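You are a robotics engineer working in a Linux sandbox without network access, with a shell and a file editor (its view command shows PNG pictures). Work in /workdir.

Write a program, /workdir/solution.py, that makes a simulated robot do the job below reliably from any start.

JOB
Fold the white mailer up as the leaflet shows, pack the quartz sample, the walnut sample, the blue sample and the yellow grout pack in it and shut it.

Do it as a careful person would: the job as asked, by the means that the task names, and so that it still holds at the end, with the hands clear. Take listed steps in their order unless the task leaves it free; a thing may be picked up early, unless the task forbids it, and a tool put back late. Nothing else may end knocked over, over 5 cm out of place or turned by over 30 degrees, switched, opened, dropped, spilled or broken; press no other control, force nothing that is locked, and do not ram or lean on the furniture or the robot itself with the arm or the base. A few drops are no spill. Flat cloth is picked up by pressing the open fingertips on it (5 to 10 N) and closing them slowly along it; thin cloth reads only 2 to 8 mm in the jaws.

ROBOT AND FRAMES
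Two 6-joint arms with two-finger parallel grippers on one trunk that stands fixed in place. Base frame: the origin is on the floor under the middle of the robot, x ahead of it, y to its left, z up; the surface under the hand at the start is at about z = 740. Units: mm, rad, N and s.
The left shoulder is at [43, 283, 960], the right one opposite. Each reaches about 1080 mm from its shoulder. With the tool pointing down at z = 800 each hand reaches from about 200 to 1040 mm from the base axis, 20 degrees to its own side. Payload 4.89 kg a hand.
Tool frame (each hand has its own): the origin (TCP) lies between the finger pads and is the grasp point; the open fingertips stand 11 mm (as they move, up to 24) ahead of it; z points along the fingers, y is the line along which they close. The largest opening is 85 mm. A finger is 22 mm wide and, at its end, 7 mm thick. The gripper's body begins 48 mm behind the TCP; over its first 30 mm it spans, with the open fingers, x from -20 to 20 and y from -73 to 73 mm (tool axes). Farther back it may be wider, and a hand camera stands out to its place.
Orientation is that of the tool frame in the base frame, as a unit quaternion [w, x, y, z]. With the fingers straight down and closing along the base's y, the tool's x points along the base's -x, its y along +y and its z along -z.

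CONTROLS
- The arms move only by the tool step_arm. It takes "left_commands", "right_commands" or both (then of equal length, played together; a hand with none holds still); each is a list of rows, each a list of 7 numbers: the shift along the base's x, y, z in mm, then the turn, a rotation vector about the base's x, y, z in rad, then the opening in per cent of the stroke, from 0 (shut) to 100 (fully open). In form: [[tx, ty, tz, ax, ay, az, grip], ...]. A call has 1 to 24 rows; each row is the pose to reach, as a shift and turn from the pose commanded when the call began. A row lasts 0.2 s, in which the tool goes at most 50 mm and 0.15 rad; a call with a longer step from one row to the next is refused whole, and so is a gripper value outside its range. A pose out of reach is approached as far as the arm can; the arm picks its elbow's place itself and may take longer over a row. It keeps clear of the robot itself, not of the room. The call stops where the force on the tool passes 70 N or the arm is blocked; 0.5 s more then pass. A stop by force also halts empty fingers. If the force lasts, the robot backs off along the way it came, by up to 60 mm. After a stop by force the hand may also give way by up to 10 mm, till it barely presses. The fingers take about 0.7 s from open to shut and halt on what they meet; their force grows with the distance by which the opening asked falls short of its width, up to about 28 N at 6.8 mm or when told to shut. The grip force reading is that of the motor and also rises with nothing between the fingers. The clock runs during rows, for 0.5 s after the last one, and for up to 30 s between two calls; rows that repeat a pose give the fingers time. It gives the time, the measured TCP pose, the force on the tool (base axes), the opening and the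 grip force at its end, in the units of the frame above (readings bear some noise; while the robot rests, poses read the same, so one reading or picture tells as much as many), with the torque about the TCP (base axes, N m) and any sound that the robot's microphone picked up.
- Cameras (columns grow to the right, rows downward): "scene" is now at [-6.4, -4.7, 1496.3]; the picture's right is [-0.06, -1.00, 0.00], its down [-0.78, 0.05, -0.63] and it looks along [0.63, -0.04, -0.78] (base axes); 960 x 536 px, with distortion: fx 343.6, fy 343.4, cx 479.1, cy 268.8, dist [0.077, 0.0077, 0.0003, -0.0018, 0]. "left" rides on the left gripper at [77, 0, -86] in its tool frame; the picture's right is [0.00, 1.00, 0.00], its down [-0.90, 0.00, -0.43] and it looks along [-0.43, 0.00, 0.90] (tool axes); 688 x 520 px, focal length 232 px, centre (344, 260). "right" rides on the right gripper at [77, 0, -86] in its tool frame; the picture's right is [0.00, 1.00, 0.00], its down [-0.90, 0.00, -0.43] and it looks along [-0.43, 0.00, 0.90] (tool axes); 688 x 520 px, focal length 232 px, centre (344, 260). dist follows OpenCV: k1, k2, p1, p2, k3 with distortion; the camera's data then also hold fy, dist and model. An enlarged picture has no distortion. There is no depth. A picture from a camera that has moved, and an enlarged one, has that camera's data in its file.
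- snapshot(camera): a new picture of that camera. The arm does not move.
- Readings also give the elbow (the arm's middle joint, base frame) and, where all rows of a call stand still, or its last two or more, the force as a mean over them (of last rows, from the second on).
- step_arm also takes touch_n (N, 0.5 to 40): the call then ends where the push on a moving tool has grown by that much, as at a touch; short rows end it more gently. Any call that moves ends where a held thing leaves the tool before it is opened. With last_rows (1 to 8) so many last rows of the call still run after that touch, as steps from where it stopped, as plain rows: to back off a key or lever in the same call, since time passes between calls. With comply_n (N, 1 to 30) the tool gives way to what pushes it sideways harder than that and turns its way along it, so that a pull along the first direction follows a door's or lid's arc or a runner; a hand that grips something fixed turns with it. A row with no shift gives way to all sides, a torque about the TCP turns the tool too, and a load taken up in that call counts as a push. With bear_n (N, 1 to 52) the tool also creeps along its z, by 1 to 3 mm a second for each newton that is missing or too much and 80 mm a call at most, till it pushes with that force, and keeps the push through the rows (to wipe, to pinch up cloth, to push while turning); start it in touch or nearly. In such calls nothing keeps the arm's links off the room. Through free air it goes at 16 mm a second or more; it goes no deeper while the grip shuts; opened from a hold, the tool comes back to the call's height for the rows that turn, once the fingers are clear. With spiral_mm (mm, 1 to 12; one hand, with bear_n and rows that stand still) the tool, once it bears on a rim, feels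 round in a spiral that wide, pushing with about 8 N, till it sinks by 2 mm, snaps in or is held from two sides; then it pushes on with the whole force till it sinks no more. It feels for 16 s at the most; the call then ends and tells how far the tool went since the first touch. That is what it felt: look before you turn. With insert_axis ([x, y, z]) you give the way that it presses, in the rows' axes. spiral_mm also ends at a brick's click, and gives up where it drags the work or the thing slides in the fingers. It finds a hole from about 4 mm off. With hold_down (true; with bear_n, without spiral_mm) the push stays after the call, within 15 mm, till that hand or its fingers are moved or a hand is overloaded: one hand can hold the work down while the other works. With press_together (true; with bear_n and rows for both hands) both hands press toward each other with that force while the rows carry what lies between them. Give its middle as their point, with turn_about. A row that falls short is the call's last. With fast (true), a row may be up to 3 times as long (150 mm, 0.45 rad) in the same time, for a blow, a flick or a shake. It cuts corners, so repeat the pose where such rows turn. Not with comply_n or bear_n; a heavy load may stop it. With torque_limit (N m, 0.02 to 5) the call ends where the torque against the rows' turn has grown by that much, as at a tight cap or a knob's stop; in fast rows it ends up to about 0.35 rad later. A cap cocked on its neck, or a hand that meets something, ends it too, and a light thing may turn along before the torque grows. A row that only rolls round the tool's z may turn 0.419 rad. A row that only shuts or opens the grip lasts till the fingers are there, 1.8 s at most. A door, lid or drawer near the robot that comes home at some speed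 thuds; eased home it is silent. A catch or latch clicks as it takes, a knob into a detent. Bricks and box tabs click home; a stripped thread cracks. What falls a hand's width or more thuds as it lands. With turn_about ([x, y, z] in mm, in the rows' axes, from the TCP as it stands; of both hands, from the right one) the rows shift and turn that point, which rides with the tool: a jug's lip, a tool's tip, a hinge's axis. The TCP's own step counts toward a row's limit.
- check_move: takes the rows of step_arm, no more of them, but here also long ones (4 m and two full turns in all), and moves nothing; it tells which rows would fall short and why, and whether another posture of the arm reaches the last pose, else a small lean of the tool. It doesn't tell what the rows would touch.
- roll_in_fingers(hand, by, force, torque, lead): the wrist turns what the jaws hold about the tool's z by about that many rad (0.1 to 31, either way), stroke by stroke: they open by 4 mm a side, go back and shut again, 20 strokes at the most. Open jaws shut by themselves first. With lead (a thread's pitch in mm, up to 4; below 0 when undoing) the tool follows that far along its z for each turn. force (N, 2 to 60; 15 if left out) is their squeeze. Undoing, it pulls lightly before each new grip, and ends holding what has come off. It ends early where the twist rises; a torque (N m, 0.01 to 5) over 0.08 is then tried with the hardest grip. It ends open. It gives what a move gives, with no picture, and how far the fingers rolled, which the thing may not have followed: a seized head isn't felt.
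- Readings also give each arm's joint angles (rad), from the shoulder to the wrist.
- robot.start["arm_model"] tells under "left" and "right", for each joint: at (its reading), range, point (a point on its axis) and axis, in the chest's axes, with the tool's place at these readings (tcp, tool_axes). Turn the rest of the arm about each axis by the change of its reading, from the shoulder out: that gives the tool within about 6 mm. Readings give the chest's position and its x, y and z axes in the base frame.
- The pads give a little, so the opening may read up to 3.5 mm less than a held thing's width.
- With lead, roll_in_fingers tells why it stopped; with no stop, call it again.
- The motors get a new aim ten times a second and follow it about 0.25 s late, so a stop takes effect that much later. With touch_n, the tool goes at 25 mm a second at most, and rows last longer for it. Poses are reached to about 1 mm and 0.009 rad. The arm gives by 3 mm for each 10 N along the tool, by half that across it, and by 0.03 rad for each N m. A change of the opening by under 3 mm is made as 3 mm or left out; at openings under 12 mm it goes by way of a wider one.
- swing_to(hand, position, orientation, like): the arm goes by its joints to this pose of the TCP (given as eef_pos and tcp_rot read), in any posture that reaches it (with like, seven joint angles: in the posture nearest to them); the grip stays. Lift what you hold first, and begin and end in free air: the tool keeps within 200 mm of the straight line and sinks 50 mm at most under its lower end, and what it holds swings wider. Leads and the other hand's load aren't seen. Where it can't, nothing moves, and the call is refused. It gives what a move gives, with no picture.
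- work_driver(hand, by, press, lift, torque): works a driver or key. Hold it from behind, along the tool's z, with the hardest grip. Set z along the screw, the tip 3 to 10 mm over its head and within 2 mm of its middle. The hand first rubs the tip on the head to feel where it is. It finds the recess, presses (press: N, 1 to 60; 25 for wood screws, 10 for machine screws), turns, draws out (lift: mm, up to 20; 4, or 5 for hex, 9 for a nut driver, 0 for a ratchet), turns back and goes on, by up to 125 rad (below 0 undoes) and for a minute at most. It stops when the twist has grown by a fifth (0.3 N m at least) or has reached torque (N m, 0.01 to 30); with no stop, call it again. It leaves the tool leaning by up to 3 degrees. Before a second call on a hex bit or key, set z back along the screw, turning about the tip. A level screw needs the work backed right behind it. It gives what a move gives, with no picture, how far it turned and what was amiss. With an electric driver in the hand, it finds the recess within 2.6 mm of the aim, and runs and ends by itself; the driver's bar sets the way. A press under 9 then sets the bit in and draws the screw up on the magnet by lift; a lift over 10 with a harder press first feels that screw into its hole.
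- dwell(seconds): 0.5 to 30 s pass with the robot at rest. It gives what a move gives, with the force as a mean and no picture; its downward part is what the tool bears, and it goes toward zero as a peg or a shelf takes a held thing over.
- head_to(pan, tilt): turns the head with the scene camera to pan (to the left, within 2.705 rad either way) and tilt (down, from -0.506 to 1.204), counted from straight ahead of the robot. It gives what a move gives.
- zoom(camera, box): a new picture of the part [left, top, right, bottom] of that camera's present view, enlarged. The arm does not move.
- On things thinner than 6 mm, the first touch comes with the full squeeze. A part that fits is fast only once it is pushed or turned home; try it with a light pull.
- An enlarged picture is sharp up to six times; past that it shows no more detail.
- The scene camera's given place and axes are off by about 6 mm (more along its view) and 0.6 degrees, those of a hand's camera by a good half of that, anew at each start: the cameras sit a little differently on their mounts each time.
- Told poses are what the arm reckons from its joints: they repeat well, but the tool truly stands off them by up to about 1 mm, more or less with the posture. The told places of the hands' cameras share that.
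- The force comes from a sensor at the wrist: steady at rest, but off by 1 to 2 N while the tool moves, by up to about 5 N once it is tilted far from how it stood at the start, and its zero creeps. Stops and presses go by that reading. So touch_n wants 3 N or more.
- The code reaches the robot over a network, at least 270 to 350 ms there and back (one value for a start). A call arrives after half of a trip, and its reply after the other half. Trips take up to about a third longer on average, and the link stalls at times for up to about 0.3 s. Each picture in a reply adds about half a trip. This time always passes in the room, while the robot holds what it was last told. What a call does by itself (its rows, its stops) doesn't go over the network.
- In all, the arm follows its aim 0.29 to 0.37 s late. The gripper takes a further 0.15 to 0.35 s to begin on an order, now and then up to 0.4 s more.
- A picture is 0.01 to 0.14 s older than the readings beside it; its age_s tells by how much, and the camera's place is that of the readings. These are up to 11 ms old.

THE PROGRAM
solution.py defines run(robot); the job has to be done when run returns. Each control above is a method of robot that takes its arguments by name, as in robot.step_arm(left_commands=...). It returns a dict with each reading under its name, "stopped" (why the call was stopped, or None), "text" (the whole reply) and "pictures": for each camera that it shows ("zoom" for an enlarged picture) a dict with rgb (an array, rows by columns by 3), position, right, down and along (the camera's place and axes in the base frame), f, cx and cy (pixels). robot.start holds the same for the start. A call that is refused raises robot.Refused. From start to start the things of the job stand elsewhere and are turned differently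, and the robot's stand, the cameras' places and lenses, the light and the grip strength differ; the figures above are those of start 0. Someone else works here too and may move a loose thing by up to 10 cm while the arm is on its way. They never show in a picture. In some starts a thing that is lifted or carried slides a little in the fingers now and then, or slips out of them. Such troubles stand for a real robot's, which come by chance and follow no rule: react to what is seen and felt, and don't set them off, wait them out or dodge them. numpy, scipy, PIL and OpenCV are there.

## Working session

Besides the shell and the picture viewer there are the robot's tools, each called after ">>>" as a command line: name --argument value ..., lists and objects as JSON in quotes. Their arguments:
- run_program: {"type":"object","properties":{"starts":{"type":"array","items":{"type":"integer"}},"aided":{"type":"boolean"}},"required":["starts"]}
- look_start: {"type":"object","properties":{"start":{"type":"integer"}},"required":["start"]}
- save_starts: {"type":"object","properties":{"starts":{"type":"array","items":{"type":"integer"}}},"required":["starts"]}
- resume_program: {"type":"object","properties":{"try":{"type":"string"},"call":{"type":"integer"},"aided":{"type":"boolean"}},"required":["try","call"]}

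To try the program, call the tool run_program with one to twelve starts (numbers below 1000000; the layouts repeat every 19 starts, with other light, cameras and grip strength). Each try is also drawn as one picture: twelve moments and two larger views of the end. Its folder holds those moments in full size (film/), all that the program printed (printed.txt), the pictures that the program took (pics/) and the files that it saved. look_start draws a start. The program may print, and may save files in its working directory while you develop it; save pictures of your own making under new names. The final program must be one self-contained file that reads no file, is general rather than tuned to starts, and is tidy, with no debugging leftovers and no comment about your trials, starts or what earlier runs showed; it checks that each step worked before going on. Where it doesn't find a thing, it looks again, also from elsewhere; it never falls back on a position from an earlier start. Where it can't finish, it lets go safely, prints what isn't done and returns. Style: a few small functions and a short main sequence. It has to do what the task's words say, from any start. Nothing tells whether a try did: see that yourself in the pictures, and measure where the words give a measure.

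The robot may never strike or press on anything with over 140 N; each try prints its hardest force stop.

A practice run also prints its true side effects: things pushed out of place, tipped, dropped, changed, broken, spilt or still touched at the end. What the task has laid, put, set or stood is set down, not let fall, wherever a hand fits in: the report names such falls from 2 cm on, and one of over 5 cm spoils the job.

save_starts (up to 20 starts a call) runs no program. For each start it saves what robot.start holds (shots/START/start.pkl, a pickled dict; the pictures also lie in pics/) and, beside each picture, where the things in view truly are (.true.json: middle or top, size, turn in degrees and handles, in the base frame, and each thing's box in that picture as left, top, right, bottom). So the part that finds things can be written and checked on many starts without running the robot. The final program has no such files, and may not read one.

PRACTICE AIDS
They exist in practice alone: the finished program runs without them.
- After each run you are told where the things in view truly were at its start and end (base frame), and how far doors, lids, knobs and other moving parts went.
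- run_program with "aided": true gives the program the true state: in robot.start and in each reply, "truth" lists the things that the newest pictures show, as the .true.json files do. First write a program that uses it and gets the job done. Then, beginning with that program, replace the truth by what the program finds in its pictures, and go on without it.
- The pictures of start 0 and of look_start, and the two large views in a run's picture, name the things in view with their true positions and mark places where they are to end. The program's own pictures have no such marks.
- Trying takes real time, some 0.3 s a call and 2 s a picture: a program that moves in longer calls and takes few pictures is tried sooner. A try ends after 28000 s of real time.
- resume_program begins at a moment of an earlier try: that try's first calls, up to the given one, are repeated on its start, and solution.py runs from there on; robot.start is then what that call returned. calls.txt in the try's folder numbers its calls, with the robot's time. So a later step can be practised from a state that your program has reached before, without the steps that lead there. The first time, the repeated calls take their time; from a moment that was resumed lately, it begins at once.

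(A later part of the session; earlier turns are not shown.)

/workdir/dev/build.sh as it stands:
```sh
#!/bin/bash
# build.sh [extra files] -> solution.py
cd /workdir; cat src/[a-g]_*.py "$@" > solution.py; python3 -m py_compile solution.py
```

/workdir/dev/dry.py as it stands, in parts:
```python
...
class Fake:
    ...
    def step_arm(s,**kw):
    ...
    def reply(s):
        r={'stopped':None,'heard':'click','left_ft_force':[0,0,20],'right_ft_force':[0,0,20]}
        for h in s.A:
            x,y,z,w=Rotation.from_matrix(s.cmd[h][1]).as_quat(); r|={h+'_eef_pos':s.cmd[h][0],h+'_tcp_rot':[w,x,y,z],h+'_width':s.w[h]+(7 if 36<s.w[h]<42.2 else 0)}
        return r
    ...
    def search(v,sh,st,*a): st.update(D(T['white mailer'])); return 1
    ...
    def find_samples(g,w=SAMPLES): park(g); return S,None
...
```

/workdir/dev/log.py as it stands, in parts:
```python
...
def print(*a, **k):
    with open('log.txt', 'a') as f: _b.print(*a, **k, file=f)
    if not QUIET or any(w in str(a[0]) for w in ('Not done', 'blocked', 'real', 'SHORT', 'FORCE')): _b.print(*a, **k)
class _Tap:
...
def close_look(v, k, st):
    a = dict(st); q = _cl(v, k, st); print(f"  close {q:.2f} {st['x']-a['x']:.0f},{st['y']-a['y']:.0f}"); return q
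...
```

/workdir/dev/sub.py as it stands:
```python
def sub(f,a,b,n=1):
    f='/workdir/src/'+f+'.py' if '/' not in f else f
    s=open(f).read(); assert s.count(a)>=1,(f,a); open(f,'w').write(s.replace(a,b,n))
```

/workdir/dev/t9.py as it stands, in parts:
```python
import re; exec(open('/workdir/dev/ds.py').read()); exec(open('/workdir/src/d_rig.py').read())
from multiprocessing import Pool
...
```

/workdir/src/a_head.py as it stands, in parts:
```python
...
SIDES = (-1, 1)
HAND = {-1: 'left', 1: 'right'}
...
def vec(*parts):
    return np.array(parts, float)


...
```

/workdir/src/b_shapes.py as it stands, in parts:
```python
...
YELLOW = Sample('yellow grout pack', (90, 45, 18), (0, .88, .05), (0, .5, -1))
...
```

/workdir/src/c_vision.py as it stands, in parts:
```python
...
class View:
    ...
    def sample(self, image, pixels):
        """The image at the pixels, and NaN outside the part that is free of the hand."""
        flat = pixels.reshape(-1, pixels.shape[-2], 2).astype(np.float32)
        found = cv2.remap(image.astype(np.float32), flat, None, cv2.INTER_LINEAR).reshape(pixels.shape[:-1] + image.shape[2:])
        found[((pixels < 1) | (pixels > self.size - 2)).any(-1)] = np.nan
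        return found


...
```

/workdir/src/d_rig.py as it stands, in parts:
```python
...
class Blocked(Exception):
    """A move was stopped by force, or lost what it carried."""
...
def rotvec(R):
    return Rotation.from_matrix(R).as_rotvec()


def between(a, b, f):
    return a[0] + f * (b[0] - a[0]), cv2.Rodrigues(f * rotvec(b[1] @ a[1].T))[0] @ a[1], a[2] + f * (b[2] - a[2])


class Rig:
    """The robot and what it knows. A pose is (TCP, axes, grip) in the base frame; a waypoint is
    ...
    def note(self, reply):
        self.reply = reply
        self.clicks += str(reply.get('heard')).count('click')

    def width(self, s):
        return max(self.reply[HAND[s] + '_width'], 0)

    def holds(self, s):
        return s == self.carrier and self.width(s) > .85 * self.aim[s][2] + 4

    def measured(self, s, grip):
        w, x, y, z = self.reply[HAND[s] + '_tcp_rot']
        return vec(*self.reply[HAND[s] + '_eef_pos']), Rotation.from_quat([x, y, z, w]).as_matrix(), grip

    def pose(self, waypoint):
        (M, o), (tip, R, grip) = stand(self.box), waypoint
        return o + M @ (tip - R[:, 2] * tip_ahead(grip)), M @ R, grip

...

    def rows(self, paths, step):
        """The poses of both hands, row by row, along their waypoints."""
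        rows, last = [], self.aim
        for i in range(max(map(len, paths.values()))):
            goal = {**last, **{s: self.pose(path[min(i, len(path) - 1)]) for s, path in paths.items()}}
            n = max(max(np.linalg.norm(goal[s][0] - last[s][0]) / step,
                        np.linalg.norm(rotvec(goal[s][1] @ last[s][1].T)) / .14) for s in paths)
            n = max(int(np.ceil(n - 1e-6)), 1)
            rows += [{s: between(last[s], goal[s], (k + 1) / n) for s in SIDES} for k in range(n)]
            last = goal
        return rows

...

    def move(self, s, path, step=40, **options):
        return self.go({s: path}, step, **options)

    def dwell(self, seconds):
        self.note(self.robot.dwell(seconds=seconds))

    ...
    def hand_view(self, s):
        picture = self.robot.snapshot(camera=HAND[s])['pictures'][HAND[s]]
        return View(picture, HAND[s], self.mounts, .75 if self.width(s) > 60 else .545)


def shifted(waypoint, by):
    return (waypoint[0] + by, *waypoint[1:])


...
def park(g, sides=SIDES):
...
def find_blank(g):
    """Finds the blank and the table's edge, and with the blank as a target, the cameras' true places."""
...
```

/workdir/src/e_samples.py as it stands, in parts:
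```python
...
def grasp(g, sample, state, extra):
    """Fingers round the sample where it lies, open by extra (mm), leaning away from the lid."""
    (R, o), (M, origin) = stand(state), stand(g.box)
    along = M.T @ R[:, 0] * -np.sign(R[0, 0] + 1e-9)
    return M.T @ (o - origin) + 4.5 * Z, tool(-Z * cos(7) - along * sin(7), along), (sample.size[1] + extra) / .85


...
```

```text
truly, at the start (base frame, mm): white mailer middle [591.0, 89.0, 741.0], turned -84.0 degrees; quartz sample middle [485.0, 438.0, 750.0], turned -131.0 degrees; white mailer inside top [595.0, 90.0, 743.0], turned -84.0 degrees; walnut sample middle [628.0, 419.0, 749.0], turned -26.0 degrees; blue sample middle [503.0, -355.0, 749.0], turned -10.0 degrees; yellow grout pack middle [637.0, -313.0, 749.0], turned -66.0 degrees; white mailer right inner wall middle [615.0, -133.0, 741.0], turned to 0.0 degrees (shut 90.0, open 0.0); white mailer right wall top middle [611.0, -94.0, 741.0], turned to 0.0 degrees (shut 90.0, open 0.0); white mailer right back ear middle [707.0, -34.0, 741.0], turned to 0.0 degrees (shut 90.0, open 0.0); white mailer left inner wall middle [567.0, 312.0, 741.0], turned to 0.0 degrees (shut 90.0, open 0.0); white mailer left wall top middle [571.0, 273.0, 741.0], turned to 0.0 degrees (shut 90.0, open 0.0); white mailer right outer wall middle [606.0, -55.0, 741.0], turned to -0.0 degrees (shut 90.0, open 0.0); white mailer left outer wall middle [575.0, 234.0, 741.0], turned to -0.0 degrees (shut 90.0, open 0.0); white mailer left back ear middle [678.0, 235.0, 741.0], turned to 0.0 degrees (shut 90.0, open 0.0); white mailer right lid wing middle [808.0, -12.0, 741.0], turned to 0.0 degrees (shut 90.0, open 0.0); white mailer left lid wing middle [782.0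, 235.0, 741.0], turned to 0.0 degrees (shut 90.0, open 0.0)
truly, at the end (base frame, mm): white mailer middle [575.0, 1.0, 741.0], turned -90.0 degrees; quartz sample middle [582.0, 35.0, 753.0], turned 179.0 degrees; white mailer inside top [579.0, 1.0, 743.0], turned -90.0 degrees; walnut sample middle [584.0, 36.0, 772.0], turned -1.0 degrees
truly, parts that move: white mailer right inner wall turns from 90 (shut) to 0 (open) degrees: 0 at the start, 0 to 109 on the way, 92.7 at the end; white mailer right wall top turns from 90 (shut) to 0 (open) degrees: 0 at the start, -0.1 to 99.7 on the way, 86.8 at the end; white mailer right back ear turns from 90 (shut) to 0 (open) degrees: 0 at the start, -32.3 to 147.3 on the way, 89.6 at the end; white mailer left inner wall turns from 90 (shut) to 0 (open) degrees: 0 at the start, 0 to 108.7 on the way, 89.3 at the end; white mailer left wall top turns from 90 (shut) to 0 (open) degrees: 0 at the start, -0.3 to 98.3 on the way, 90.1 at the end; white mailer right outer wall turns from 90 (shut) to 0 (open) degrees: -0 at the start, -0 to 90.3 on the way, 89.6 at the end; white mailer left outer wall turns from 90 (shut) to 0 (open) degrees: -0 at the start, -0.1 to 90.1 on the way, 89.6 at the end; white mailer left back ear turns from 90 (shut) to 0 (open) degrees: 0 at the start, -32.3 to 144.5 on the way, 89.6 at the end
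  [22] blocked: stopped in row 4 (right hand): the held thing left the tool; the comma [ 456. -135.   24.] 41.2
  [104] FORCE right 31 at [55.0, 16.0, 25.0]
real 2263

start 20: the program ran to its end; ended at 923 s after 317 calls; force stops 0; side effects: none; picture: runs/040_start20/film.png
truly, at the start (base frame, mm): white mailer middle [585.0, 32.0, 741.0], turned -68.0 degrees; quartz sample middle [467.0, 381.0, 750.0], turned -56.0 degrees; white mailer inside top [588.0, 33.0, 743.0], turned -68.0 degrees; walnut sample middle [616.0, 349.0, 749.0], turned -70.0 degrees; blue sample middle [487.0, -373.0, 749.0], turned -132.0 degrees; yellow grout pack middle [639.0, -352.0, 749.0], turned -118.0 degrees; white mailer left wall top middle [515.0, 203.0, 741.0], turned to 0.0 degrees (shut 90.0, open 0.0); white mailer left inner wall middle [501.0, 240.0, 741.0], turned to 0.0 degrees (shut 90.0, open 0.0); white mailer left outer wall middle [530.0, 166.0, 741.0], turned to -0.0 degrees (shut 90.0, open 0.0); white mailer right front ear middle [541.0, -131.0, 741.0], turned to -0.0 degrees (shut 90.0, open 0.0); white mailer left back ear middle [628.0, 195.0, 741.0], turned to 0.0 degrees (shut 90.0, open 0.0); white mailer left front ear middle [440.0, 119.0, 741.0], turned to -0.0 degrees (shut 90.0, open 0.0); white mailer right inner wall middle [669.0, -176.0, 741.0], turned to 0.0 degrees (shut 90.0, open 0.0); white mailer right wall top middle [654.0, -139.0, 741.0], turned to 0.0 degrees (shut 90.0, open 0.0); white mailer right outer wall middle [639.0, -102.0, 741.0], turned to -0.0 degrees (shut 90.0, open 0.0); white mailer left lid wing middle [728.0, 224.0, 741.0], turned to 0.0 degrees (shut 90.0, open 0.0)
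truly, at the end (base frame, mm): white mailer middle [578.0, 3.0, 741.0], turned -91.0 degrees; quartz sample middle [582.0, 37.0, 753.0], turned -1.0 degrees; white mailer inside top [582.0, 3.0, 743.0], turned -91.0 degrees; walnut sample middle [582.0, 38.0, 772.0], turned -1.0 degrees; yellow grout pack middle [588.0, -29.0, 770.0], turned 179.0 degrees
truly, parts that move: white mailer left wall top turns from 90 (shut) to 0 (open) degrees: 0 at the start, -0.3 to 88.7 on the way, 88.4 at the end; white mailer left inner wall turns from 90 (shut) to 0 (open) degrees: 0 at the start, 0 to 109.9 on the way, 91.1 at the end; white mailer left outer wall turns from 90 (shut) to 0 (open) degrees: -0 at the start, -0.2 to 90.3 on the way, 89.6 at the end; white mailer right front ear turns from 90 (shut) to 0 (open) degrees: -0 at the start, -37 to 150.8 on the way, 89.6 at the end; white mailer left back ear turns from 90 (shut) to 0 (open) degrees: 0 at the start, -30.2 to 143.9 on the way, 89.6 at the end; white mailer left front ear turns from 90 (shut) to 0 (open) degrees: -0 at the start, -37 to 143.8 on the way, 89.6 at the end; white mailer right inner wall turns from 90 (shut) to 0 (open) degrees: 0 at the start, 0 to 108.2 on the way, 97.2 at the end; white mailer right wall top turns from 90 (shut) to 0 (open) degrees: 0 at the start, -0.1 to 99.7 on the way, 82.2 at the end
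  blocked: it is no longer there
real 2420

start 25: the program ran to its end; ended at 955 s after 318 calls; force stops 0; side effects: none; picture: runs/040_start25/film.png
truly, at the start (base frame, mm): white mailer middle [617.0, -96.0, 741.0], turned -60.0 degrees; quartz sample middle [522.0, 283.0, 750.0], turned 104.0 degrees; white mailer inside top [621.0, -93.0, 743.0], turned -60.0 degrees; walnut sample middle [643.0, 224.0, 749.0], turned -108.0 degrees; blue sample middle [478.0, -509.0, 749.0], turned -153.0 degrees; yellow grout pack middle [582.0, -374.0, 749.0], turned 99.0 degrees; white mailer right front ear middle [598.0, -264.0, 741.0], turned to -0.0 degrees (shut 90.0, open 0.0); white mailer right inner wall middle [731.0, -289.0, 741.0], turned to 0.0 degrees (shut 90.0, open 0.0); white mailer right wall top middle [711.0, -255.0, 741.0], turned to 0.0 degrees (shut 90.0, open 0.0); white mailer right outer wall middle [691.0, -220.0, 741.0], turned to -0.0 degrees (shut 90.0, open 0.0); white mailer left lid wing middle [731.0, 116.0, 741.0], turned to 0.0 degrees (shut 90.0, open 0.0); white mailer left back ear middle [636.0, 72.0, 741.0], turned to 0.0 degrees (shut 90.0, open 0.0); white mailer front wall middle [529.0, -148.0, 741.0], turned to 0.0 degrees (shut 90.0, open 0.0); white mailer left inner wall middle [504.0, 98.0, 741.0], turned to 0.0 degrees (shut 90.0, open 0.0); white mailer left wall top middle [523.0, 64.0, 741.0], turned to 0.0 degrees (shut 90.0, open 0.0); white mailer left outer wall middle [544.0, 29.0, 741.0], turned to -0.0 degrees (shut 90.0, open 0.0)
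truly, at the end (base frame, mm): white mailer middle [578.0, 3.0, 741.0], turned -92.0 degrees; quartz sample middle [584.0, 39.0, 753.0], turned 178.0 degrees; white mailer inside top [582.0, 3.0, 743.0], turned -92.0 degrees; walnut sample middle [583.0, 40.0, 772.0], turned 178.0 degrees
truly, parts that move: white mailer right front ear turns from 90 (shut) to 0 (open) degrees: -0 at the start, -41.8 to 154.3 on the way, 89.6 at the end; white mailer right inner wall turns from 90 (shut) to 0 (open) degrees: 0 at the start, 0 to 108.5 on the way, 86.8 at the end; white mailer right wall top turns from 90 (shut) to 0 (open) degrees: 0 at the start, -0.1 to 99.9 on the way, 92.6 at the end; white mailer right outer wall turns from 90 (shut) to 0 (open) degrees: -0 at the start, -0 to 90.3 on the way, 89.6 at the end; white mailer left lid wing turns from 90 (shut) to 0 (open) degrees: 0 at the start, 0 to 157.9 on the way, 92.1 at the end; white mailer left back ear turns from 90 (shut) to 0 (open) degrees: 0 at the start, -29.4 to 146.3 on the way, 89.6 at the end; white mailer front wall turns from 90 (shut) to 0 (open) degrees: 0 at the start, 0 to 150.6 on the way, 89.3 at the end; white mailer left inner wall turns from 90 (shut) to 0 (open) degrees: 0 at the start, 0 to 108.5 on the way, 87.2 at the end
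  [92] FORCE left 30 at [-232.0, 25.0, -8.0]
  [246] blocked: stopped in row 15 (right hand): the held thing left the tool; the comm [198.  -8.  47.] 42.0
real 2418

start 26: the program ran to its end; ended at 961 s after 323 calls; force stops 0; side effects: none; picture: runs/040_start26/film.png
truly, at the start (base frame, mm): white mailer middle [590.0, -5.0, 741.0], turned -109.0 degrees; quartz sample middle [515.0, 307.0, 750.0], turned 68.0 degrees; white mailer inside top [594.0, -6.0, 743.0], turned -109.0 degrees; walnut sample middle [650.0, 315.0, 749.0], turned -90.0 degrees; blue sample middle [476.0, -389.0, 749.0], turned 62.0 degrees; yellow grout pack middle [638.0, -374.0, 749.0], turned -44.0 degrees; white mailer right inner wall middle [516.0, -217.0, 741.0], turned to 0.0 degrees (shut 90.0, open 0.0); white mailer left front ear middle [539.0, 156.0, 741.0], turned to -0.0 degrees (shut 90.0, open 0.0); white mailer right wall top middle [529.0, -179.0, 741.0], turned to 0.0 degrees (shut 90.0, open 0.0); white mailer right back ear middle [641.0, -166.0, 741.0], turned to 0.0 degrees (shut 90.0, open 0.0); white mailer left outer wall middle [638.0, 132.0, 741.0], turned to -0.0 degrees (shut 90.0, open 0.0); white mailer left wall top middle [651.0, 169.0, 741.0], turned to 0.0 degrees (shut 90.0, open 0.0); white mailer right outer wall middle [542.0, -142.0, 741.0], turned to -0.0 degrees (shut 90.0, open 0.0); white mailer left inner wall middle [664.0, 206.0, 741.0], turned to 0.0 degrees (shut 90.0, open 0.0); white mailer right lid wing middle [742.0, -191.0, 741.0], turned to 0.0 degrees (shut 90.0, open 0.0); white mailer front wall middle [493.0, 29.0, 741.0], turned to 0.0 degrees (shut 90.0, open 0.0)
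truly, at the end (base frame, mm): white mailer middle [569.0, 6.0, 741.0], turned -89.0 degrees; quartz sample middle [575.0, 39.0, 753.0], turned 1.0 degrees; white mailer inside top [573.0, 6.0, 743.0], turned -89.0 degrees; walnut sample middle [574.0, 40.0, 772.0], turned -179.0 degrees; white mailer left wall top middle [568.0, 111.0, 815.0], turned to 82.0 degrees (shut 90.0, open 0.0)
truly, parts that move: white mailer right inner wall turns from 90 (shut) to 0 (open) degrees: 0 at the start, 0 to 108.3 on the way, 85.7 at the end; white mailer left front ear turns from 90 (shut) to 0 (open) degrees: -0 at the start, -41.6 to 145.1 on the way, 89.6 at the end; white mailer right wall top turns from 90 (shut) to 0 (open) degrees: 0 at the start, -0.1 to 99.2 on the way, 93.7 at the end; white mailer right back ear turns from 90 (shut) to 0 (open) degrees: 0 at the start, -29.1 to 146.1 on the way, 89.6 at the end; white mailer left outer wall turns from 90 (shut) to 0 (open) degrees: -0 at the start, -0 to 90.4 on the way, 89.7 at the end; white mailer left wall top turns from 90 (shut) to 0 (open) degrees: 0 at the start, -0.3 to 98.9 on the way, 82 at the end; white mailer right outer wall turns from 90 (shut) to 0 (open) degrees: -0 at the start, -0 to 90 on the way, 89.6 at the end; white mailer left inner wall turns from 90 (shut) to 0 (open) degrees: 0 at the start, 0 to 109 on the way, 97.4 at the end
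real 2363

start 28: the program ran to its end; ended at 913 s after 298 calls; force stops 0; side effects: none; picture: runs/040_start28/film.png
truly, at the start (base frame, mm): white mailer middle [563.0, -85.0, 741.0], turned -90.0 degrees; quartz sample middle [493.0, 273.0, 750.0], turned 173.0 degrees; white mailer inside top [567.0, -85.0, 743.0], turned -90.0 degrees; walnut sample middle [645.0, 254.0, 749.0], turned -9.0 degrees; blue sample middle [500.0, -523.0, 749.0], turned -114.0 degrees; yellow grout pack middle [641.0, -453.0, 749.0], turned 64.0 degrees; white mailer left wall top middle [562.0, 100.0, 741.0], turned to 0.0 degrees (shut 90.0, open 0.0); white mailer left outer wall middle [563.0, 60.0, 741.0], turned to -0.0 degrees (shut 90.0, open 0.0); white mailer left inner wall middle [562.0, 140.0, 741.0], turned to 0.0 degrees (shut 90.0, open 0.0); white mailer right inner wall middle [564.0, -309.0, 741.0], turned to 0.0 degrees (shut 90.0, open 0.0); white mailer left front ear middle [461.0, 50.0, 741.0], turned to -0.0 degrees (shut 90.0, open 0.0); white mailer left back ear middle [664.0, 51.0, 741.0], turned to 0.0 degrees (shut 90.0, open 0.0); white mailer right wall top middle [564.0, -269.0, 741.0], turned to 0.0 degrees (shut 90.0, open 0.0); white mailer right outer wall middle [564.0, -230.0, 741.0], turned to -0.0 degrees (shut 90.0, open 0.0); white mailer front wall middle [460.0, -85.0, 741.0], turned to 0.0 degrees (shut 90.0, open 0.0); white mailer back wall middle [666.0, -84.0, 741.0], turned to -0.0 degrees (shut 90.0, open 0.0)
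truly, at the end (base frame, mm): white mailer middle [576.0, 5.0, 741.0], turned -89.0 degrees; quartz sample middle [582.0, 39.0, 753.0], turned -179.0 degrees; white mailer inside top [580.0, 5.0, 743.0], turned -89.0 degrees; walnut sample middle [581.0, 39.0, 772.0], turned 1.0 degrees; white mailer left wall top middle [574.0, 110.0, 814.0], turned to 93.5 degrees (shut 90.0, open 0.0)
truly, parts that move: white mailer left wall top turns from 90 (shut) to 0 (open) degrees: 0 at the start, -0.3 to 98.8 on the way, 93.5 at the end; white mailer left outer wall turns from 90 (shut) to 0 (open) degrees: -0 at the start, -0.1 to 90.4 on the way, 89.6 at the end; white mailer left inner wall turns from 90 (shut) to 0 (open) degrees: 0 at the start, 0 to 107.5 on the way, 86 at the end; white mailer right inner wall turns from 90 (shut) to 0 (open) degrees: 0 at the start, 0 to 107.6 on the way, 87.8 at the end; white mailer left front ear turns from 90 (shut) to 0 (open) degrees: -0 at the start, -38.6 to 146.1 on the way, 89.6 at the end; white mailer left back ear turns from 90 (shut) to 0 (open) degrees: 0 at the start, -30.8 to 145.5 on the way, 89.6 at the end; white mailer right wall top turns from 90 (shut) to 0 (open) degrees: 0 at the start, -0.1 to 98.8 on the way, 91.7 at the end; white mailer right outer wall turns from 90 (shut) to 0 (open) degrees: -0 at the start, -0 to 90.3 on the way, 89.6 at the end
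  [71] FORCE left 30 at [-232.0, 25.0, -8.0]
real 2221

start 22: the program ran to its end; ended at 976 s after 311 calls; force stops 0; side effects: none; picture: runs/040_start22/film.png
truly, at the start (base frame, mm): white mailer middle [664.0, 4.0, 741.0], turned -74.0 degrees; quartz sample middle [523.0, 400.0, 750.0], turned -174.0 degrees; white mailer inside top [668.0, 5.0, 743.0], turned -74.0 degrees; walnut sample middle [666.0, 375.0, 749.0], turned 152.0 degrees; blue sample middle [552.0, -368.0, 749.0], turned 89.0 degrees; yellow grout pack middle [662.0, -278.0, 749.0], turned -52.0 degrees; white mailer right inner wall middle [727.0, -211.0, 741.0], turned to 0.0 degrees (shut 90.0, open 0.0); white mailer left inner wall middle [601.0, 219.0, 741.0], turned to 0.0 degrees (shut 90.0, open 0.0); white mailer left wall top middle [612.0, 181.0, 741.0], turned to 0.0 degrees (shut 90.0, open 0.0); white mailer right wall top middle [716.0, -174.0, 741.0], turned to 0.0 degrees (shut 90.0, open 0.0); white mailer left outer wall middle [624.0, 143.0, 741.0], turned to -0.0 degrees (shut 90.0, open 0.0); white mailer right outer wall middle [705.0, -135.0, 741.0], turned to -0.0 degrees (shut 90.0, open 0.0); white mailer right front ear middle [604.0, -154.0, 741.0], turned to -0.0 degrees (shut 90.0, open 0.0); white mailer left front ear middle [529.0, 105.0, 741.0], turned to -0.0 degrees (shut 90.0, open 0.0); white mailer left back ear middle [724.0, 162.0, 741.0], turned to 0.0 degrees (shut 90.0, open 0.0); white mailer right back ear middle [799.0, -98.0, 741.0], turned to 0.0 degrees (shut 90.0, open 0.0)
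truly, at the end (base frame, mm): white mailer middle [576.0, 2.0, 741.0], turned -91.0 degrees; quartz sample middle [584.0, 37.0, 753.0], turned 180.0 degrees; white mailer inside top [580.0, 2.0, 743.0], turned -91.0 degrees; walnut sample middle [584.0, 38.0, 772.0], turned 179.0 degrees; yellow grout pack middle [583.0, -31.0, 770.0], turned 0.0 degrees
truly, parts that move: white mailer right inner wall turns from 90 (shut) to 0 (open) degrees: 0 at the start, 0 to 109.5 on the way, 95.5 at the end; white mailer left inner wall turns from 90 (shut) to 0 (open) degrees: 0 at the start, 0 to 109 on the way, 92.6 at the end; white mailer left wall top turns from 90 (shut) to 0 (open) degrees: 0 at the start, -0.3 to 98.9 on the way, 86.8 at the end; white mailer right wall top turns from 90 (shut) to 0 (open) degrees: 0 at the start, -0.1 to 99.6 on the way, 83.9 at the end; white mailer left outer wall turns from 90 (shut) to 0 (open) degrees: -0 at the start, -0.1 to 90.3 on the way, 89.6 at the end; white mailer right outer wall turns from 90 (shut) to 0 (open) degrees: -0 at the start, -0 to 90.3 on the way, 89.7 at the end; white mailer right front ear turns from 90 (shut) to 0 (open) degrees: -0 at the start, -42.7 to 156.2 on the way, 89.6 at the end; white mailer left front ear turns from 90 (shut) to 0 (open) degrees: -0 at the start, -42.7 to 144.6 on the way, 89.6 at the end
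real 2345
```

```bash
cd /workdir; cat runs/040_start34/log.txt | cut -c1-170; cat runs/040_start36/log.txt | cut -c1-170|head -40; sed -n '1,16p;95,104p' runs/040_start34/calls.txt | cut -c1-150; ls runs/040_start36/pics | tr '\n' ' '
```

```text
  [5] SHORT right [-11.0, -14.0, 3.0] at [140.0, 90.0, 160.0]
  [9] SHORT right [-11.0, -14.0, 4.0] at [230.0, 20.0, 160.0]
  [13] SHORT right [-11.0, -14.0, 4.0] at [292.0, -493.0, 300.0]
> make_room
> pick walnut sample
  close 0.82 -2,0
  [23] down w 50.0>50.0 touch True z 3.1
> pick blue sample
  close 0.99 -4,-1
  [33] down w 50.0>50.0 touch True z 4.4
> pick yellow grout pack
  close 0.95 -3,-4
  [43] down w 42.8>42.8 touch True z 3.3
> drag 597 [53] 124s (611.5,-6.7,-84.9) err(-1,0) [0.92, 0.92]
> drag 597 [59] 139s (599.9,-0.6,-89.0) err(-1,-1) [0.92, 0.92]
> fold_front
[69] 181s (602.3,-0.9,-88.4) err(-1,0) F=86 Lfe=-18 Rfe=-19/-19 [0.65, 0.79]
> drag 499 [75] 200s (501.7,-0.1,-90.3) err(1,-0) [0.8, 0.79]
> make_room
> raise_lid
  [83] STOP in row 9 (left hand): the held thing left the tool; the commanded pose is now the measured one
[97] 277s (500.8,-0.4,-90.5) err(1,-0) B=71 Lbe=0 Rbe=0 [0.52, 0.74]
> fold_back
  [100] STOP in row 2 (left hand): the held thing left the tool; the commanded pose is now the measured one
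> make_room
> pick quartz sample
  close 0.96 -1,1
  [23] down w 49.9>49.9 touch True z 3.5
> pick walnut sample
  close 0.89 -0,-1
  [33] down w 49.9>49.9 touch True z 2.9
> pick yellow grout pack
  close 0.97 -1,-8
  [41] heard crack
  blocked: it is not in the fingers
> pick yellow grout pack
  close 0.96 -1,-13
  blocked: it is not in the fingers
> pick yellow grout pack
  close 0.97 4,-8
  blocked: it is not in the fingers
> pick yellow grout pack
  close 0.94 0,-12
  blocked: it is not in the fingers
> pick yellow grout pack
  close 0.94 0,-13
  blocked: it is not in the fingers
> pick yellow grout pack
  close 0.95 3,-10
  blocked: it is not in the fingers
> pick yellow grout pack
  close 0.95 1,-12
  blocked: it is not in the fingers
> pick yellow grout pack
  close 0.95 3,-10
  blocked: it is not in the fingers
Not done: the samples could not be moved out of the way.
real 447
1 2.5 s step_arm
2 3.9 s head_to
3 4.3 s snapshot
4 4.9 s zoom
5 13.8 s step_arm
6 15.2 s dwell
7 15.5 s snapshot
8 16.1 s snapshot
9 19.6 s step_arm
10 21.0 s dwell
11 21.4 s snapshot
12 21.9 s snapshot
13 26.6 s step_arm
14 26.9 s zoom
15 28.4 s zoom
16 29.1 s zoom
95 274.8 s step_arm
96 276.6 s step_arm
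97 277.0 s zoom
98 282.8 s step_arm
99 285.4 s step_arm
100 287.1 s step_arm
000_left.json 000_left.png 000_right.json 000_right.png 000_scene.json 000_scene.png 003_scene.json 003_scene.png 004_zoom.json 004_zoom.png 008_left.json 008_left.png 009_right.json 009_right.png 013_left.json 013_left.png 014_right.json 014_right.png 017_zoom.json 017_zoom.png 018_zoom.json 018_zoom.png 019_zoom.json 019_zoom.png 022_left.json 022_left.png 033_zoom.json 033_zoom.png 036_left.json 036_left.png 047_zoom.json 047_zoom.png 049_right.json 049_right.png 057_zoom.json 057_zoom.png 060_right.json 060_right.png 067_zoom.json 067_zoom.png 070_right.json 070_right.png 078_zoom.json 078_zoom.png 081_right.json 081_right.png 088_zoom.json 088_zoom.png 091_right.json 091_right.png 098_zoom.json 098_zoom.png 100_right.json 100_right.png 108_zoom.json 108_zoom.png 110_right.json 110_right.png 117_zoom.json 117_zoom.png 120_right.json 120_right.png 
```

View /workdir/runs/040_start26/film.png

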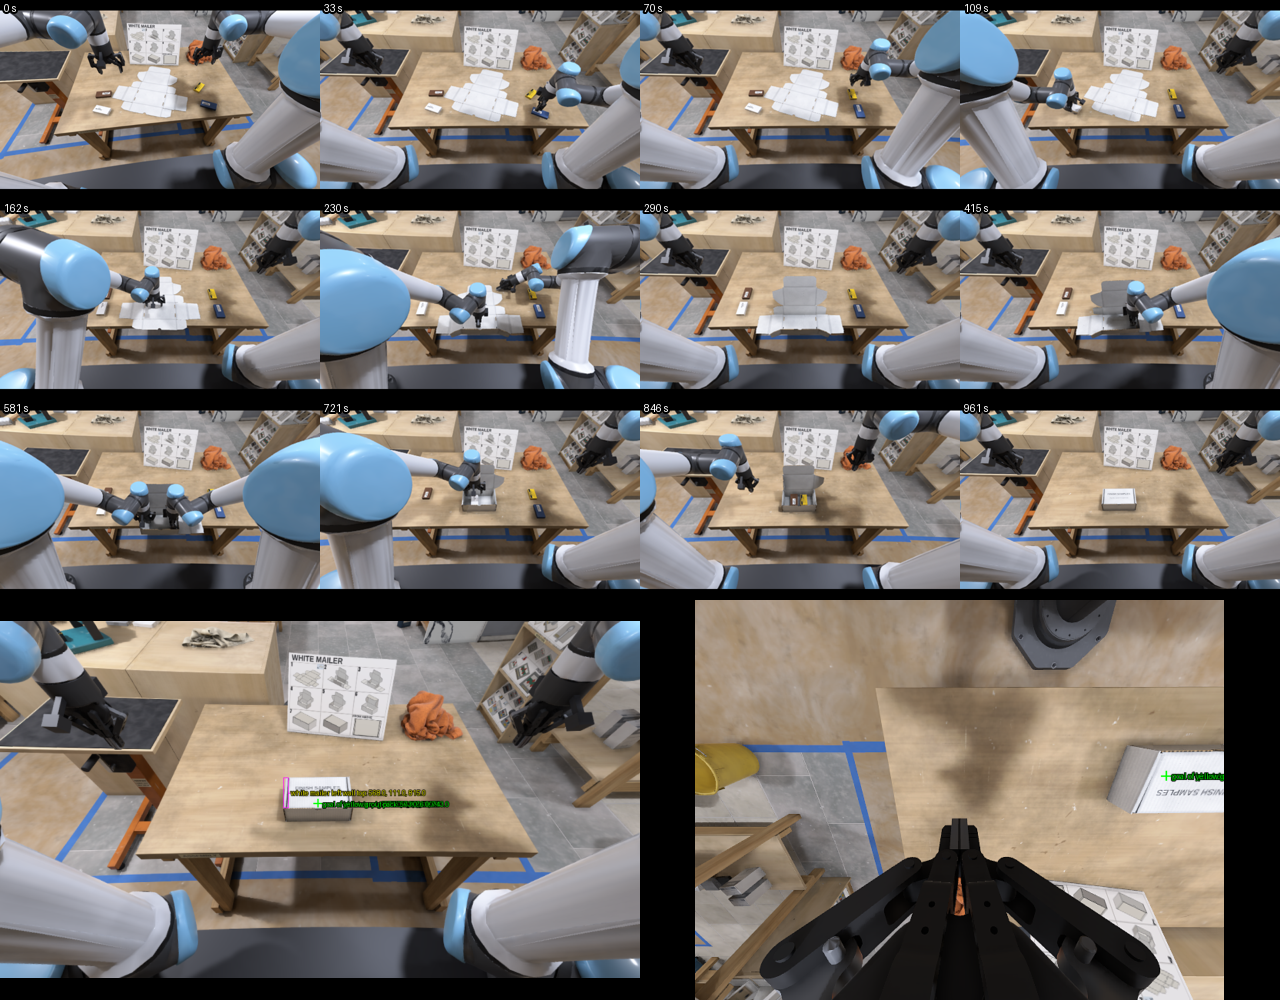

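```bash
cd /workdir; python3 - <<'E'
exec(open('/workdir/dev/sub.py').read())
s=open('/workdir/src/d_rig.py').read(); a=s.index('    def rows(self'); b=s.index('    def move(self')
s=s[:a]+'''    def rows(self, goals, step):
        """The poses of both hands, row by row, from where they are through the goals."""
        rows, last = [], self.aim
        for goal in goals:
            n = max(max(np.linalg.norm(goal[s][0] - last[s][0]) / step,
                        np.linalg.norm(rotvec(goal[s][1] @ last[s][1].T)) / .14) for s in SIDES)
            n = max(int(np.ceil(n - 1e-6)), 1)
            rows += [{s: between(last[s], goal[s], (k + 1) / n) for s in SIDES} for k in range(n)]
            last = goal
        return rows

    def settle(self, s):
        """A hand that fell short of its aim, by more than it gives under load, goes on from where it is."""
        now = self.measured(s, self.aim[s][2])
        if np.linalg.norm(now[0] - self.aim[s][0]) > 4 + np.linalg.norm(self.reply[HAND[s] + '_ft_force']) / 2.5:
            self.aim = {**self.aim, s: now}

    def go(self, paths, step=40, **options):
        """Moves the hands along their waypoints. Gives whether a touch that was asked for ended it."""
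        hands, goals = set(paths), [{**self.aim, **{s: self.pose(path[min(i, len(path) - 1)]) for s, path in paths.items()}}
                                    for i in range(max(map(len, paths.values())))]
        while goals:
            rows = self.rows(goals, step)
            rows, goals = rows[:24], rows[24:]
            self.note(self.robot.step_arm(**options, **{HAND[s] + '_commands': np.array([
                [*row[s][0] - self.aim[s][0], *rotvec(row[s][1] @ self.aim[s][1].T), row[s][2]]
                for row in rows]).tolist() for s in hands}))
            why = self.reply['stopped']
            if not why:
                self.aim = rows[-1]
                for s in hands:
                    self.settle(s)
                continue
            n = int(re.search(r'row (\\d+)|$', why).group(1) or 1)
            self.aim = {s: self.measured(s, rows[:n][-1][s][2]) for s in SIDES}
            if 'as was asked' in why:
                return True
            if 'left the tool' not in why or self.carrier and not self.holds(self.carrier):
                raise Blocked(why)
            hands, goals = SIDES, rows[n:] + goals or rows[-1:]
        return False

'''+s[b:]
open('/workdir/src/d_rig.py','w').write(s)
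E
cat > dev/grip.py <<'E'

def run(robot):
    g = Rig(_Tap(robot)); _st = Rig.settle
    def settle(g, s):
        a = g.aim[s][0]; _st(g, s)
        if g.aim[s][0] is not a: print('short', g.reply['text'][:420].replace('\n', ' | '), list(g.reply))
    Rig.settle = settle
    find_blank(g); sample = YELLOW; seen = find_samples(g, [sample])[0][sample]; s = 1
    above = grasp(g, sample, seen, 30)
    g.move(s, [shifted(above, z * Z - 32 * above[1][:, 0] * (1, 1, 0)) for z in (150, 65)])
    close_look(g.hand_view(s), sample, seen); T = g.robot.last.get(sample.name)
    print('err', T and np.round(vec(seen['x'], seen['y']) - T['centre'][:2], 1), np.round([g.mounts['right', k] for k in range(6)], 1), np.round([g.mounts['scene', k] for k in range(6)], 1))
    around = grasp(g, sample, seen, 17); g.move(s, [shifted(around, z * Z) for z in (45, 22, 22)]); g.move(s, [around], step=5, touch_n=8)
    out = ''
    for extra in (1, 0, -1, -2, -3, -4, -5, -6, -8):
        t = grasp(g, sample, seen, extra); g.move(s, [t] * 4); f0 = g.reply['right_ft_force'][2]; w0 = g.width(s); gf = g.reply['right_grip_force']
        try: g.move(s, [shifted(t, 8 * Z)] * 2, step=4)
        except Blocked: pass
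        g.dwell(1); out += f" {extra}: w{w0:.1f}/{g.width(s):.1f} g{gf:.0f} z{g.reply['right_ft_force'][2]:.1f}{g.reply.get('heard') or ''} |"
        g.move(s, [t], step=4); g.move(s, [around] * 3)
    print(out); park(g)
E
dev/build.sh dev/log.py dev/grip.py; python3 dev/dry.py 1
```

```text
start 1 edge 390 time 839 calls 241
```

>>> run_program --starts '[36,34,26]' --aided true

```text
start 36: the program ran to its end; ended at 112 s after 67 calls; force stops 0; side effects: none; picture: runs/041_start36/film.png
truly, at the start (base frame, mm): white mailer middle [626.0, 18.0, 741.0], turned -83.0 degrees; quartz sample middle [599.0, 387.0, 750.0], turned -120.0 degrees; white mailer inside top [630.0, 19.0, 743.0], turned -83.0 degrees; walnut sample middle [695.0, 355.0, 749.0], turned -95.0 degrees; blue sample middle [540.0, -315.0, 749.0], turned -111.0 degrees; yellow grout pack middle [663.0, -333.0, 749.0], turned -136.0 degrees; white mailer right inner wall middle [652.0, -205.0, 741.0], turned to 0.0 degrees (shut 90.0, open 0.0); white mailer left inner wall middle [601.0, 241.0, 741.0], turned to 0.0 degrees (shut 90.0, open 0.0); white mailer right wall top middle [647.0, -166.0, 741.0], turned to 0.0 degrees (shut 90.0, open 0.0); white mailer left wall top middle [605.0, 202.0, 741.0], turned to 0.0 degrees (shut 90.0, open 0.0); white mailer left back ear middle [712.0, 164.0, 741.0], turned to 0.0 degrees (shut 90.0, open 0.0); white mailer left outer wall middle [610.0, 162.0, 741.0], turned to -0.0 degrees (shut 90.0, open 0.0); white mailer right outer wall middle [643.0, -126.0, 741.0], turned to -0.0 degrees (shut 90.0, open 0.0); white mailer left lid wing middle [816.0, 165.0, 741.0], turned to 0.0 degrees (shut 90.0, open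 0.0); white mailer right back ear middle [742.0, -104.0, 741.0], turned to 0.0 degrees (shut 90.0, open 0.0); white mailer right front ear middle [540.0, -128.0, 741.0], turned to -0.0 degrees (shut 90.0, open 0.0)
truly, at the end (base frame, mm): white mailer middle [626.0, 18.0, 741.0], turned -83.0 degrees; quartz sample middle [599.0, 387.0, 750.0], turned -120.0 degrees; white mailer inside top [630.0, 19.0, 743.0], turned -83.0 degrees; walnut sample middle [695.0, 355.0, 749.0], turned -95.0 degrees; blue sample middle [540.0, -315.0, 749.0], turned -111.0 degrees; yellow grout pack middle [665.0, -335.0, 749.0], turned -136.0 degrees; white mailer left inner wall middle [601.0, 241.0, 741.0], turned to 0.0 degrees (shut 90.0, open 0.0); white mailer left wall top middle [605.0, 202.0, 741.0], turned to 0.0 degrees (shut 90.0, open 0.0); white mailer right inner wall middle [652.0, -205.0, 741.0], turned to 0.0 degrees (shut 90.0, open 0.0)
truly, parts that move: white mailer right inner wall turns from 90 (shut) to 0 (open) degrees: 0 at the start, 0 to 0 on the way, 0 at the end; white mailer left inner wall turns from 90 (shut) to 0 (open) degrees: 0 at the start, 0 to 0 on the way, 0 at the end; white mailer right wall top turns from 90 (shut) to 0 (open) degrees: 0 at the start, 0 to 0 on the way, 0 at the end; white mailer left wall top turns from 90 (shut) to 0 (open) degrees: 0 at the start, 0 to 0 on the way, 0 at the end; white mailer left back ear turns from 90 (shut) to 0 (open) degrees: 0 at the start, 0 to 0 on the way, 0 at the end; white mailer left outer wall turns from 90 (shut) to 0 (open) degrees: -0 at the start, -0 to -0 on the way, -0 at the end; white mailer right outer wall turns from 90 (shut) to 0 (open) degrees: -0 at the start, -0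 to -0 on the way, -0 at the end; white mailer left lid wing turns from 90 (shut) to 0 (open) degrees: 0 at the start, 0 to 0 on the way, 0 at the end
  close 0.98 0,-8
err [-1.4 -6.6] [ 2.5  1.  -3.2 -0.1  0.5 -0. ] [-0.8  3.3 15.6 -0.5  0.   0.7]
  [36] STOP in row 4 (right hand): the held thing left the tool; the commanded pose is now the measured one
 1: w46.1/46.1 g0 z-0.1 | 0: w44.8/44.8 g0 z-0.8 | -1: w44.8/44.8 g2 z-1.0 | -2: w43.2/43.2 g0 z-0.7 | -3: w42.2/42.2 g1 z-1.0 | -4: w41.9/41.9 g3 z-1.5 | -5: w41.9/41.9 g7 z-1.8 | -6: w41.6/41.6 g14 z-1.5 | -8: w41.3/41.3 g26 z-1.1 |

start 34: the program ran to its end; ended at 118 s after 66 calls; force stops 0; side effects: none; picture: runs/041_start34/film.png
truly, at the start (base frame, mm): white mailer middle [720.0, 68.0, 741.0], turned -52.0 degrees; quartz sample middle [599.0, 407.0, 750.0], turned 34.0 degrees; white mailer inside top [723.0, 71.0, 743.0], turned -52.0 degrees; walnut sample middle [744.0, 410.0, 749.0], turned -112.0 degrees; blue sample middle [579.0, -279.0, 749.0], turned 155.0 degrees; yellow grout pack middle [729.0, -280.0, 749.0], turned -167.0 degrees; white mailer left back ear middle [717.0, 237.0, 741.0], turned to 0.0 degrees (shut 90.0, open 0.0); white mailer left inner wall middle [582.0, 245.0, 741.0], turned to 0.0 degrees (shut 90.0, open 0.0); white mailer left wall top middle [606.0, 214.0, 741.0], turned to 0.0 degrees (shut 90.0, open 0.0); white mailer left outer wall middle [630.0, 182.0, 741.0], turned to -0.0 degrees (shut 90.0, open 0.0); white mailer left lid wing middle [804.0, 293.0, 741.0], turned to 0.0 degrees (shut 90.0, open 0.0); white mailer right front ear middle [723.0, -101.0, 741.0], turned to -0.0 degrees (shut 90.0, open 0.0); white mailer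 back wall middle [801.0, 132.0, 741.0], turned to -0.0 degrees (shut 90.0, open 0.0); white mailer left front ear middle [556.0, 112.0, 741.0], turned to -0.0 degrees (shut 90.0, open 0.0); white mailer lid middle [881.0, 194.0, 741.0], turned to 0.0 degrees (shut 90.0, open 0.0); white mailer right inner wall middle [858.0, -108.0, 741.0], turned to 0.0 degrees (shut 90.0, open 0.0)
truly, at the end (base frame, mm): white mailer middle [720.0, 68.0, 741.0], turned -52.0 degrees; quartz sample middle [599.0, 407.0, 750.0], turned 34.0 degrees; white mailer inside top [723.0, 71.0, 743.0], turned -52.0 degrees; walnut sample middle [744.0, 410.0, 749.0], turned -112.0 degrees; blue sample middle [579.0, -279.0, 749.0], turned 155.0 degrees; yellow grout pack middle [730.0, -281.0, 749.0], turned -167.0 degrees; white mailer left inner wall middle [582.0, 245.0, 741.0], turned to 0.0 degrees (shut 90.0, open 0.0); white mailer left wall top middle [606.0, 214.0, 741.0], turned to 0.0 degrees (shut 90.0, open 0.0); white mailer left back ear middle [717.0, 237.0, 741.0], turned to 0.0 degrees (shut 90.0, open 0.0)
truly, parts that move: white mailer left back ear turns from 90 (shut) to 0 (open) degrees: 0 at the start, 0 to 0 on the way, 0 at the end; white mailer left inner wall turns from 90 (shut) to 0 (open) degrees: 0 at the start, 0 to 0 on the way, 0 at the end; white mailer left wall top turns from 90 (shut) to 0 (open) degrees: 0 at the start, 0 to 0 on the way, 0 at the end; white mailer left outer wall turns from 90 (shut) to 0 (open) degrees: -0 at the start, -0 to -0 on the way, -0 at the end; white mailer left lid wing turns from 90 (shut) to 0 (open) degrees: 0 at the start, 0 to 0 on the way, 0 at the end; white mailer right front ear turns from 90 (shut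) to 0 (open) degrees: -0 at the start, -0 to -0 on the way, -0 at the end; white mailer back wall turns from 90 (shut) to 0 (open) degrees: -0 at the start, -0 to -0 on the way, -0 at the end; white mailer left front ear turns from 90 (shut) to 0 (open) degrees: -0 at the start, -0 to -0 on the way, -0 at the end
short t: 13.3 | left_eef_pos: [689.3, 225.0, 923.7] | left_tcp_rot: [-0.002, -0.342, 0.94, 0.001] | left_ft_force: [-0.1, 0.4, 0.5] | left_moment: [-0.06, -0.01, 0.0] | left_width: 0.0 | left_grip_force: 29.8 | left_joint angles: [0.096, 0.473, 0.0, 1.552, 2.021, 1.573, 0.794] | left_elbow: [251.9, 394.0, 1338.1] | right_eef_pos: [858.2, -2.9, 927.3] | right_tcp_rot: [0.001, -0.331, 0.943, -0.001] | right_ft_force: [-0.1, -0.1, 0.0] | right_momen ['stopped', 'text', 't', 'left_eef_pos', 'left_tcp_rot', 'left_ft_force', 'left_moment', 'left_width', 'left_grip_force', 'left_joint angles', 'left_elbow', 'right_eef_pos', 'right_tcp_rot', 'right_ft_force', 'right_moment', 'right_width', 'right_grip_force', 'right_joint angles', 'right_elbow', 'right hand out of reach, approached as far as the arm can', "left joints allow a turn about the tool's z of", "right joints allow a turn about the tool's z of", 'chest position', 'chest axes', 'head pan, tilt', 'truth', 'pictures']
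  close 0.96 -5,-6
err [-6.2 -2.1] [-0.7  1.   4.2 -0.2  0.   0. ] [-2.2 -5.5 12.5  0.3 -0.2  0. ]
 1: w45.6/45.6 g0 z-0.4 | 0: w44.8/44.8 g1 z-0.8 | -1: w44.8/44.8 g3 z-0.9 | -2: w44.4/44.4 g5 z-0.8 | -3: w44.4/44.4 g9 z-1.2 | -4: w44.4/44.4 g14 z-1.0 | -5: w44.0/44.0 g18 z-0.6 | -6: w44.0/44.0 g21 z-0.9 | -8: w42.8/42.8 g22 z-1.0 |

start 26: the program ran to its end; ended at 114 s after 66 calls; force stops 0; side effects: none; picture: runs/041_start26/film.png
truly, at the start (base frame, mm): white mailer middle [590.0, -5.0, 741.0], turned -109.0 degrees; quartz sample middle [515.0, 307.0, 750.0], turned 68.0 degrees; white mailer inside top [594.0, -6.0, 743.0], turned -109.0 degrees; walnut sample middle [650.0, 315.0, 749.0], turned -90.0 degrees; blue sample middle [476.0, -389.0, 749.0], turned 62.0 degrees; yellow grout pack middle [638.0, -374.0, 749.0], turned -44.0 degrees; white mailer right inner wall middle [516.0, -217.0, 741.0], turned to 0.0 degrees (shut 90.0, open 0.0); white mailer left front ear middle [539.0, 156.0, 741.0], turned to -0.0 degrees (shut 90.0, open 0.0); white mailer right wall top middle [529.0, -179.0, 741.0], turned to 0.0 degrees (shut 90.0, open 0.0); white mailer right back ear middle [641.0, -166.0, 741.0], turned to 0.0 degrees (shut 90.0, open 0.0); white mailer left outer wall middle [638.0, 132.0, 741.0], turned to -0.0 degrees (shut 90.0, open 0.0); white mailer left wall top middle [651.0, 169.0, 741.0], turned to 0.0 degrees (shut 90.0, open 0.0); white mailer right outer wall middle [542.0, -142.0, 741.0], turned to -0.0 degrees (shut 90.0, open 0.0); white mailer left inner wall middle [664.0, 206.0, 741.0], turned to 0.0 degrees (shut 90.0, open 0.0); white mailer right lid wing middle [742.0, -191.0,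 741.0], turned to 0.0 degrees (shut 90.0, open 0.0); white mailer front wall middle [493.0, 29.0, 741.0], turned to 0.0 degrees (shut 90.0, open 0.0)
truly, at the end (base frame, mm): white mailer middle [590.0, -5.0, 741.0], turned -109.0 degrees; quartz sample middle [515.0, 307.0, 750.0], turned 68.0 degrees; white mailer inside top [594.0, -6.0, 743.0], turned -109.0 degrees; walnut sample middle [650.0, 315.0, 749.0], turned -90.0 degrees; blue sample middle [476.0, -389.0, 749.0], turned 62.0 degrees; yellow grout pack middle [638.0, -373.0, 749.0], turned -44.0 degrees; white mailer right inner wall middle [516.0, -217.0, 741.0], turned to 0.0 degrees (shut 90.0, open 0.0); white mailer right wall top middle [529.0, -179.0, 741.0], turned to 0.0 degrees (shut 90.0, open 0.0); white mailer left inner wall middle [664.0, 206.0, 741.0], turned to 0.0 degrees (shut 90.0, open 0.0)
truly, parts that move: white mailer right inner wall turns from 90 (shut) to 0 (open) degrees: 0 at the start, 0 to 0 on the way, 0 at the end; white mailer left front ear turns from 90 (shut) to 0 (open) degrees: -0 at the start, -0 to -0 on the way, -0 at the end; white mailer right wall top turns from 90 (shut) to 0 (open) degrees: 0 at the start, 0 to 0 on the way, 0 at the end; white mailer right back ear turns from 90 (shut) to 0 (open) degrees: 0 at the start, 0 to 0 on the way, 0 at the end; white mailer left outer wall turns from 90 (shut) to 0 (open) degrees: -0 at the start, -0 to -0 on the way, -0 at the end; white mailer left wall top turns from 90 (shut) to 0 (open) degrees: 0 at the start, 0 to 0 on the way, 0 at the end; white mailer right outer wall turns from 90 (shut) to 0 (open) degrees: -0 at the start, -0 to -0 on the way, -0 at the end; white mailer left inner wall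 turns from 90 (shut) to 0 (open) degrees: 0 at the start, 0 to 0 on the way, 0 at the end
  close 0.97 -0,-3
err [0.6 0.1] [ 0.2 -0.4 -7.8  0.2  0.   0.2] [-2.6 -1.4 15.6  0.   0.2  0.2]
 1: w46.5/46.5 g0 z-1.2 | 0: w45.1/45.1 g0 z-0.5 | -1: w44.8/44.8 g1 z-0.9 | -2: w44.8/44.8 g3 z-1.2 | -3: w44.8/44.8 g4 z-1.0 | -4: w44.8/44.8 g6 z-1.7 | -5: w44.5/44.5 g8 z-0.8 | -6: w44.5/44.5 g11 z-1.3 | -8: w44.5/44.5 g14 z-1.2 |
```

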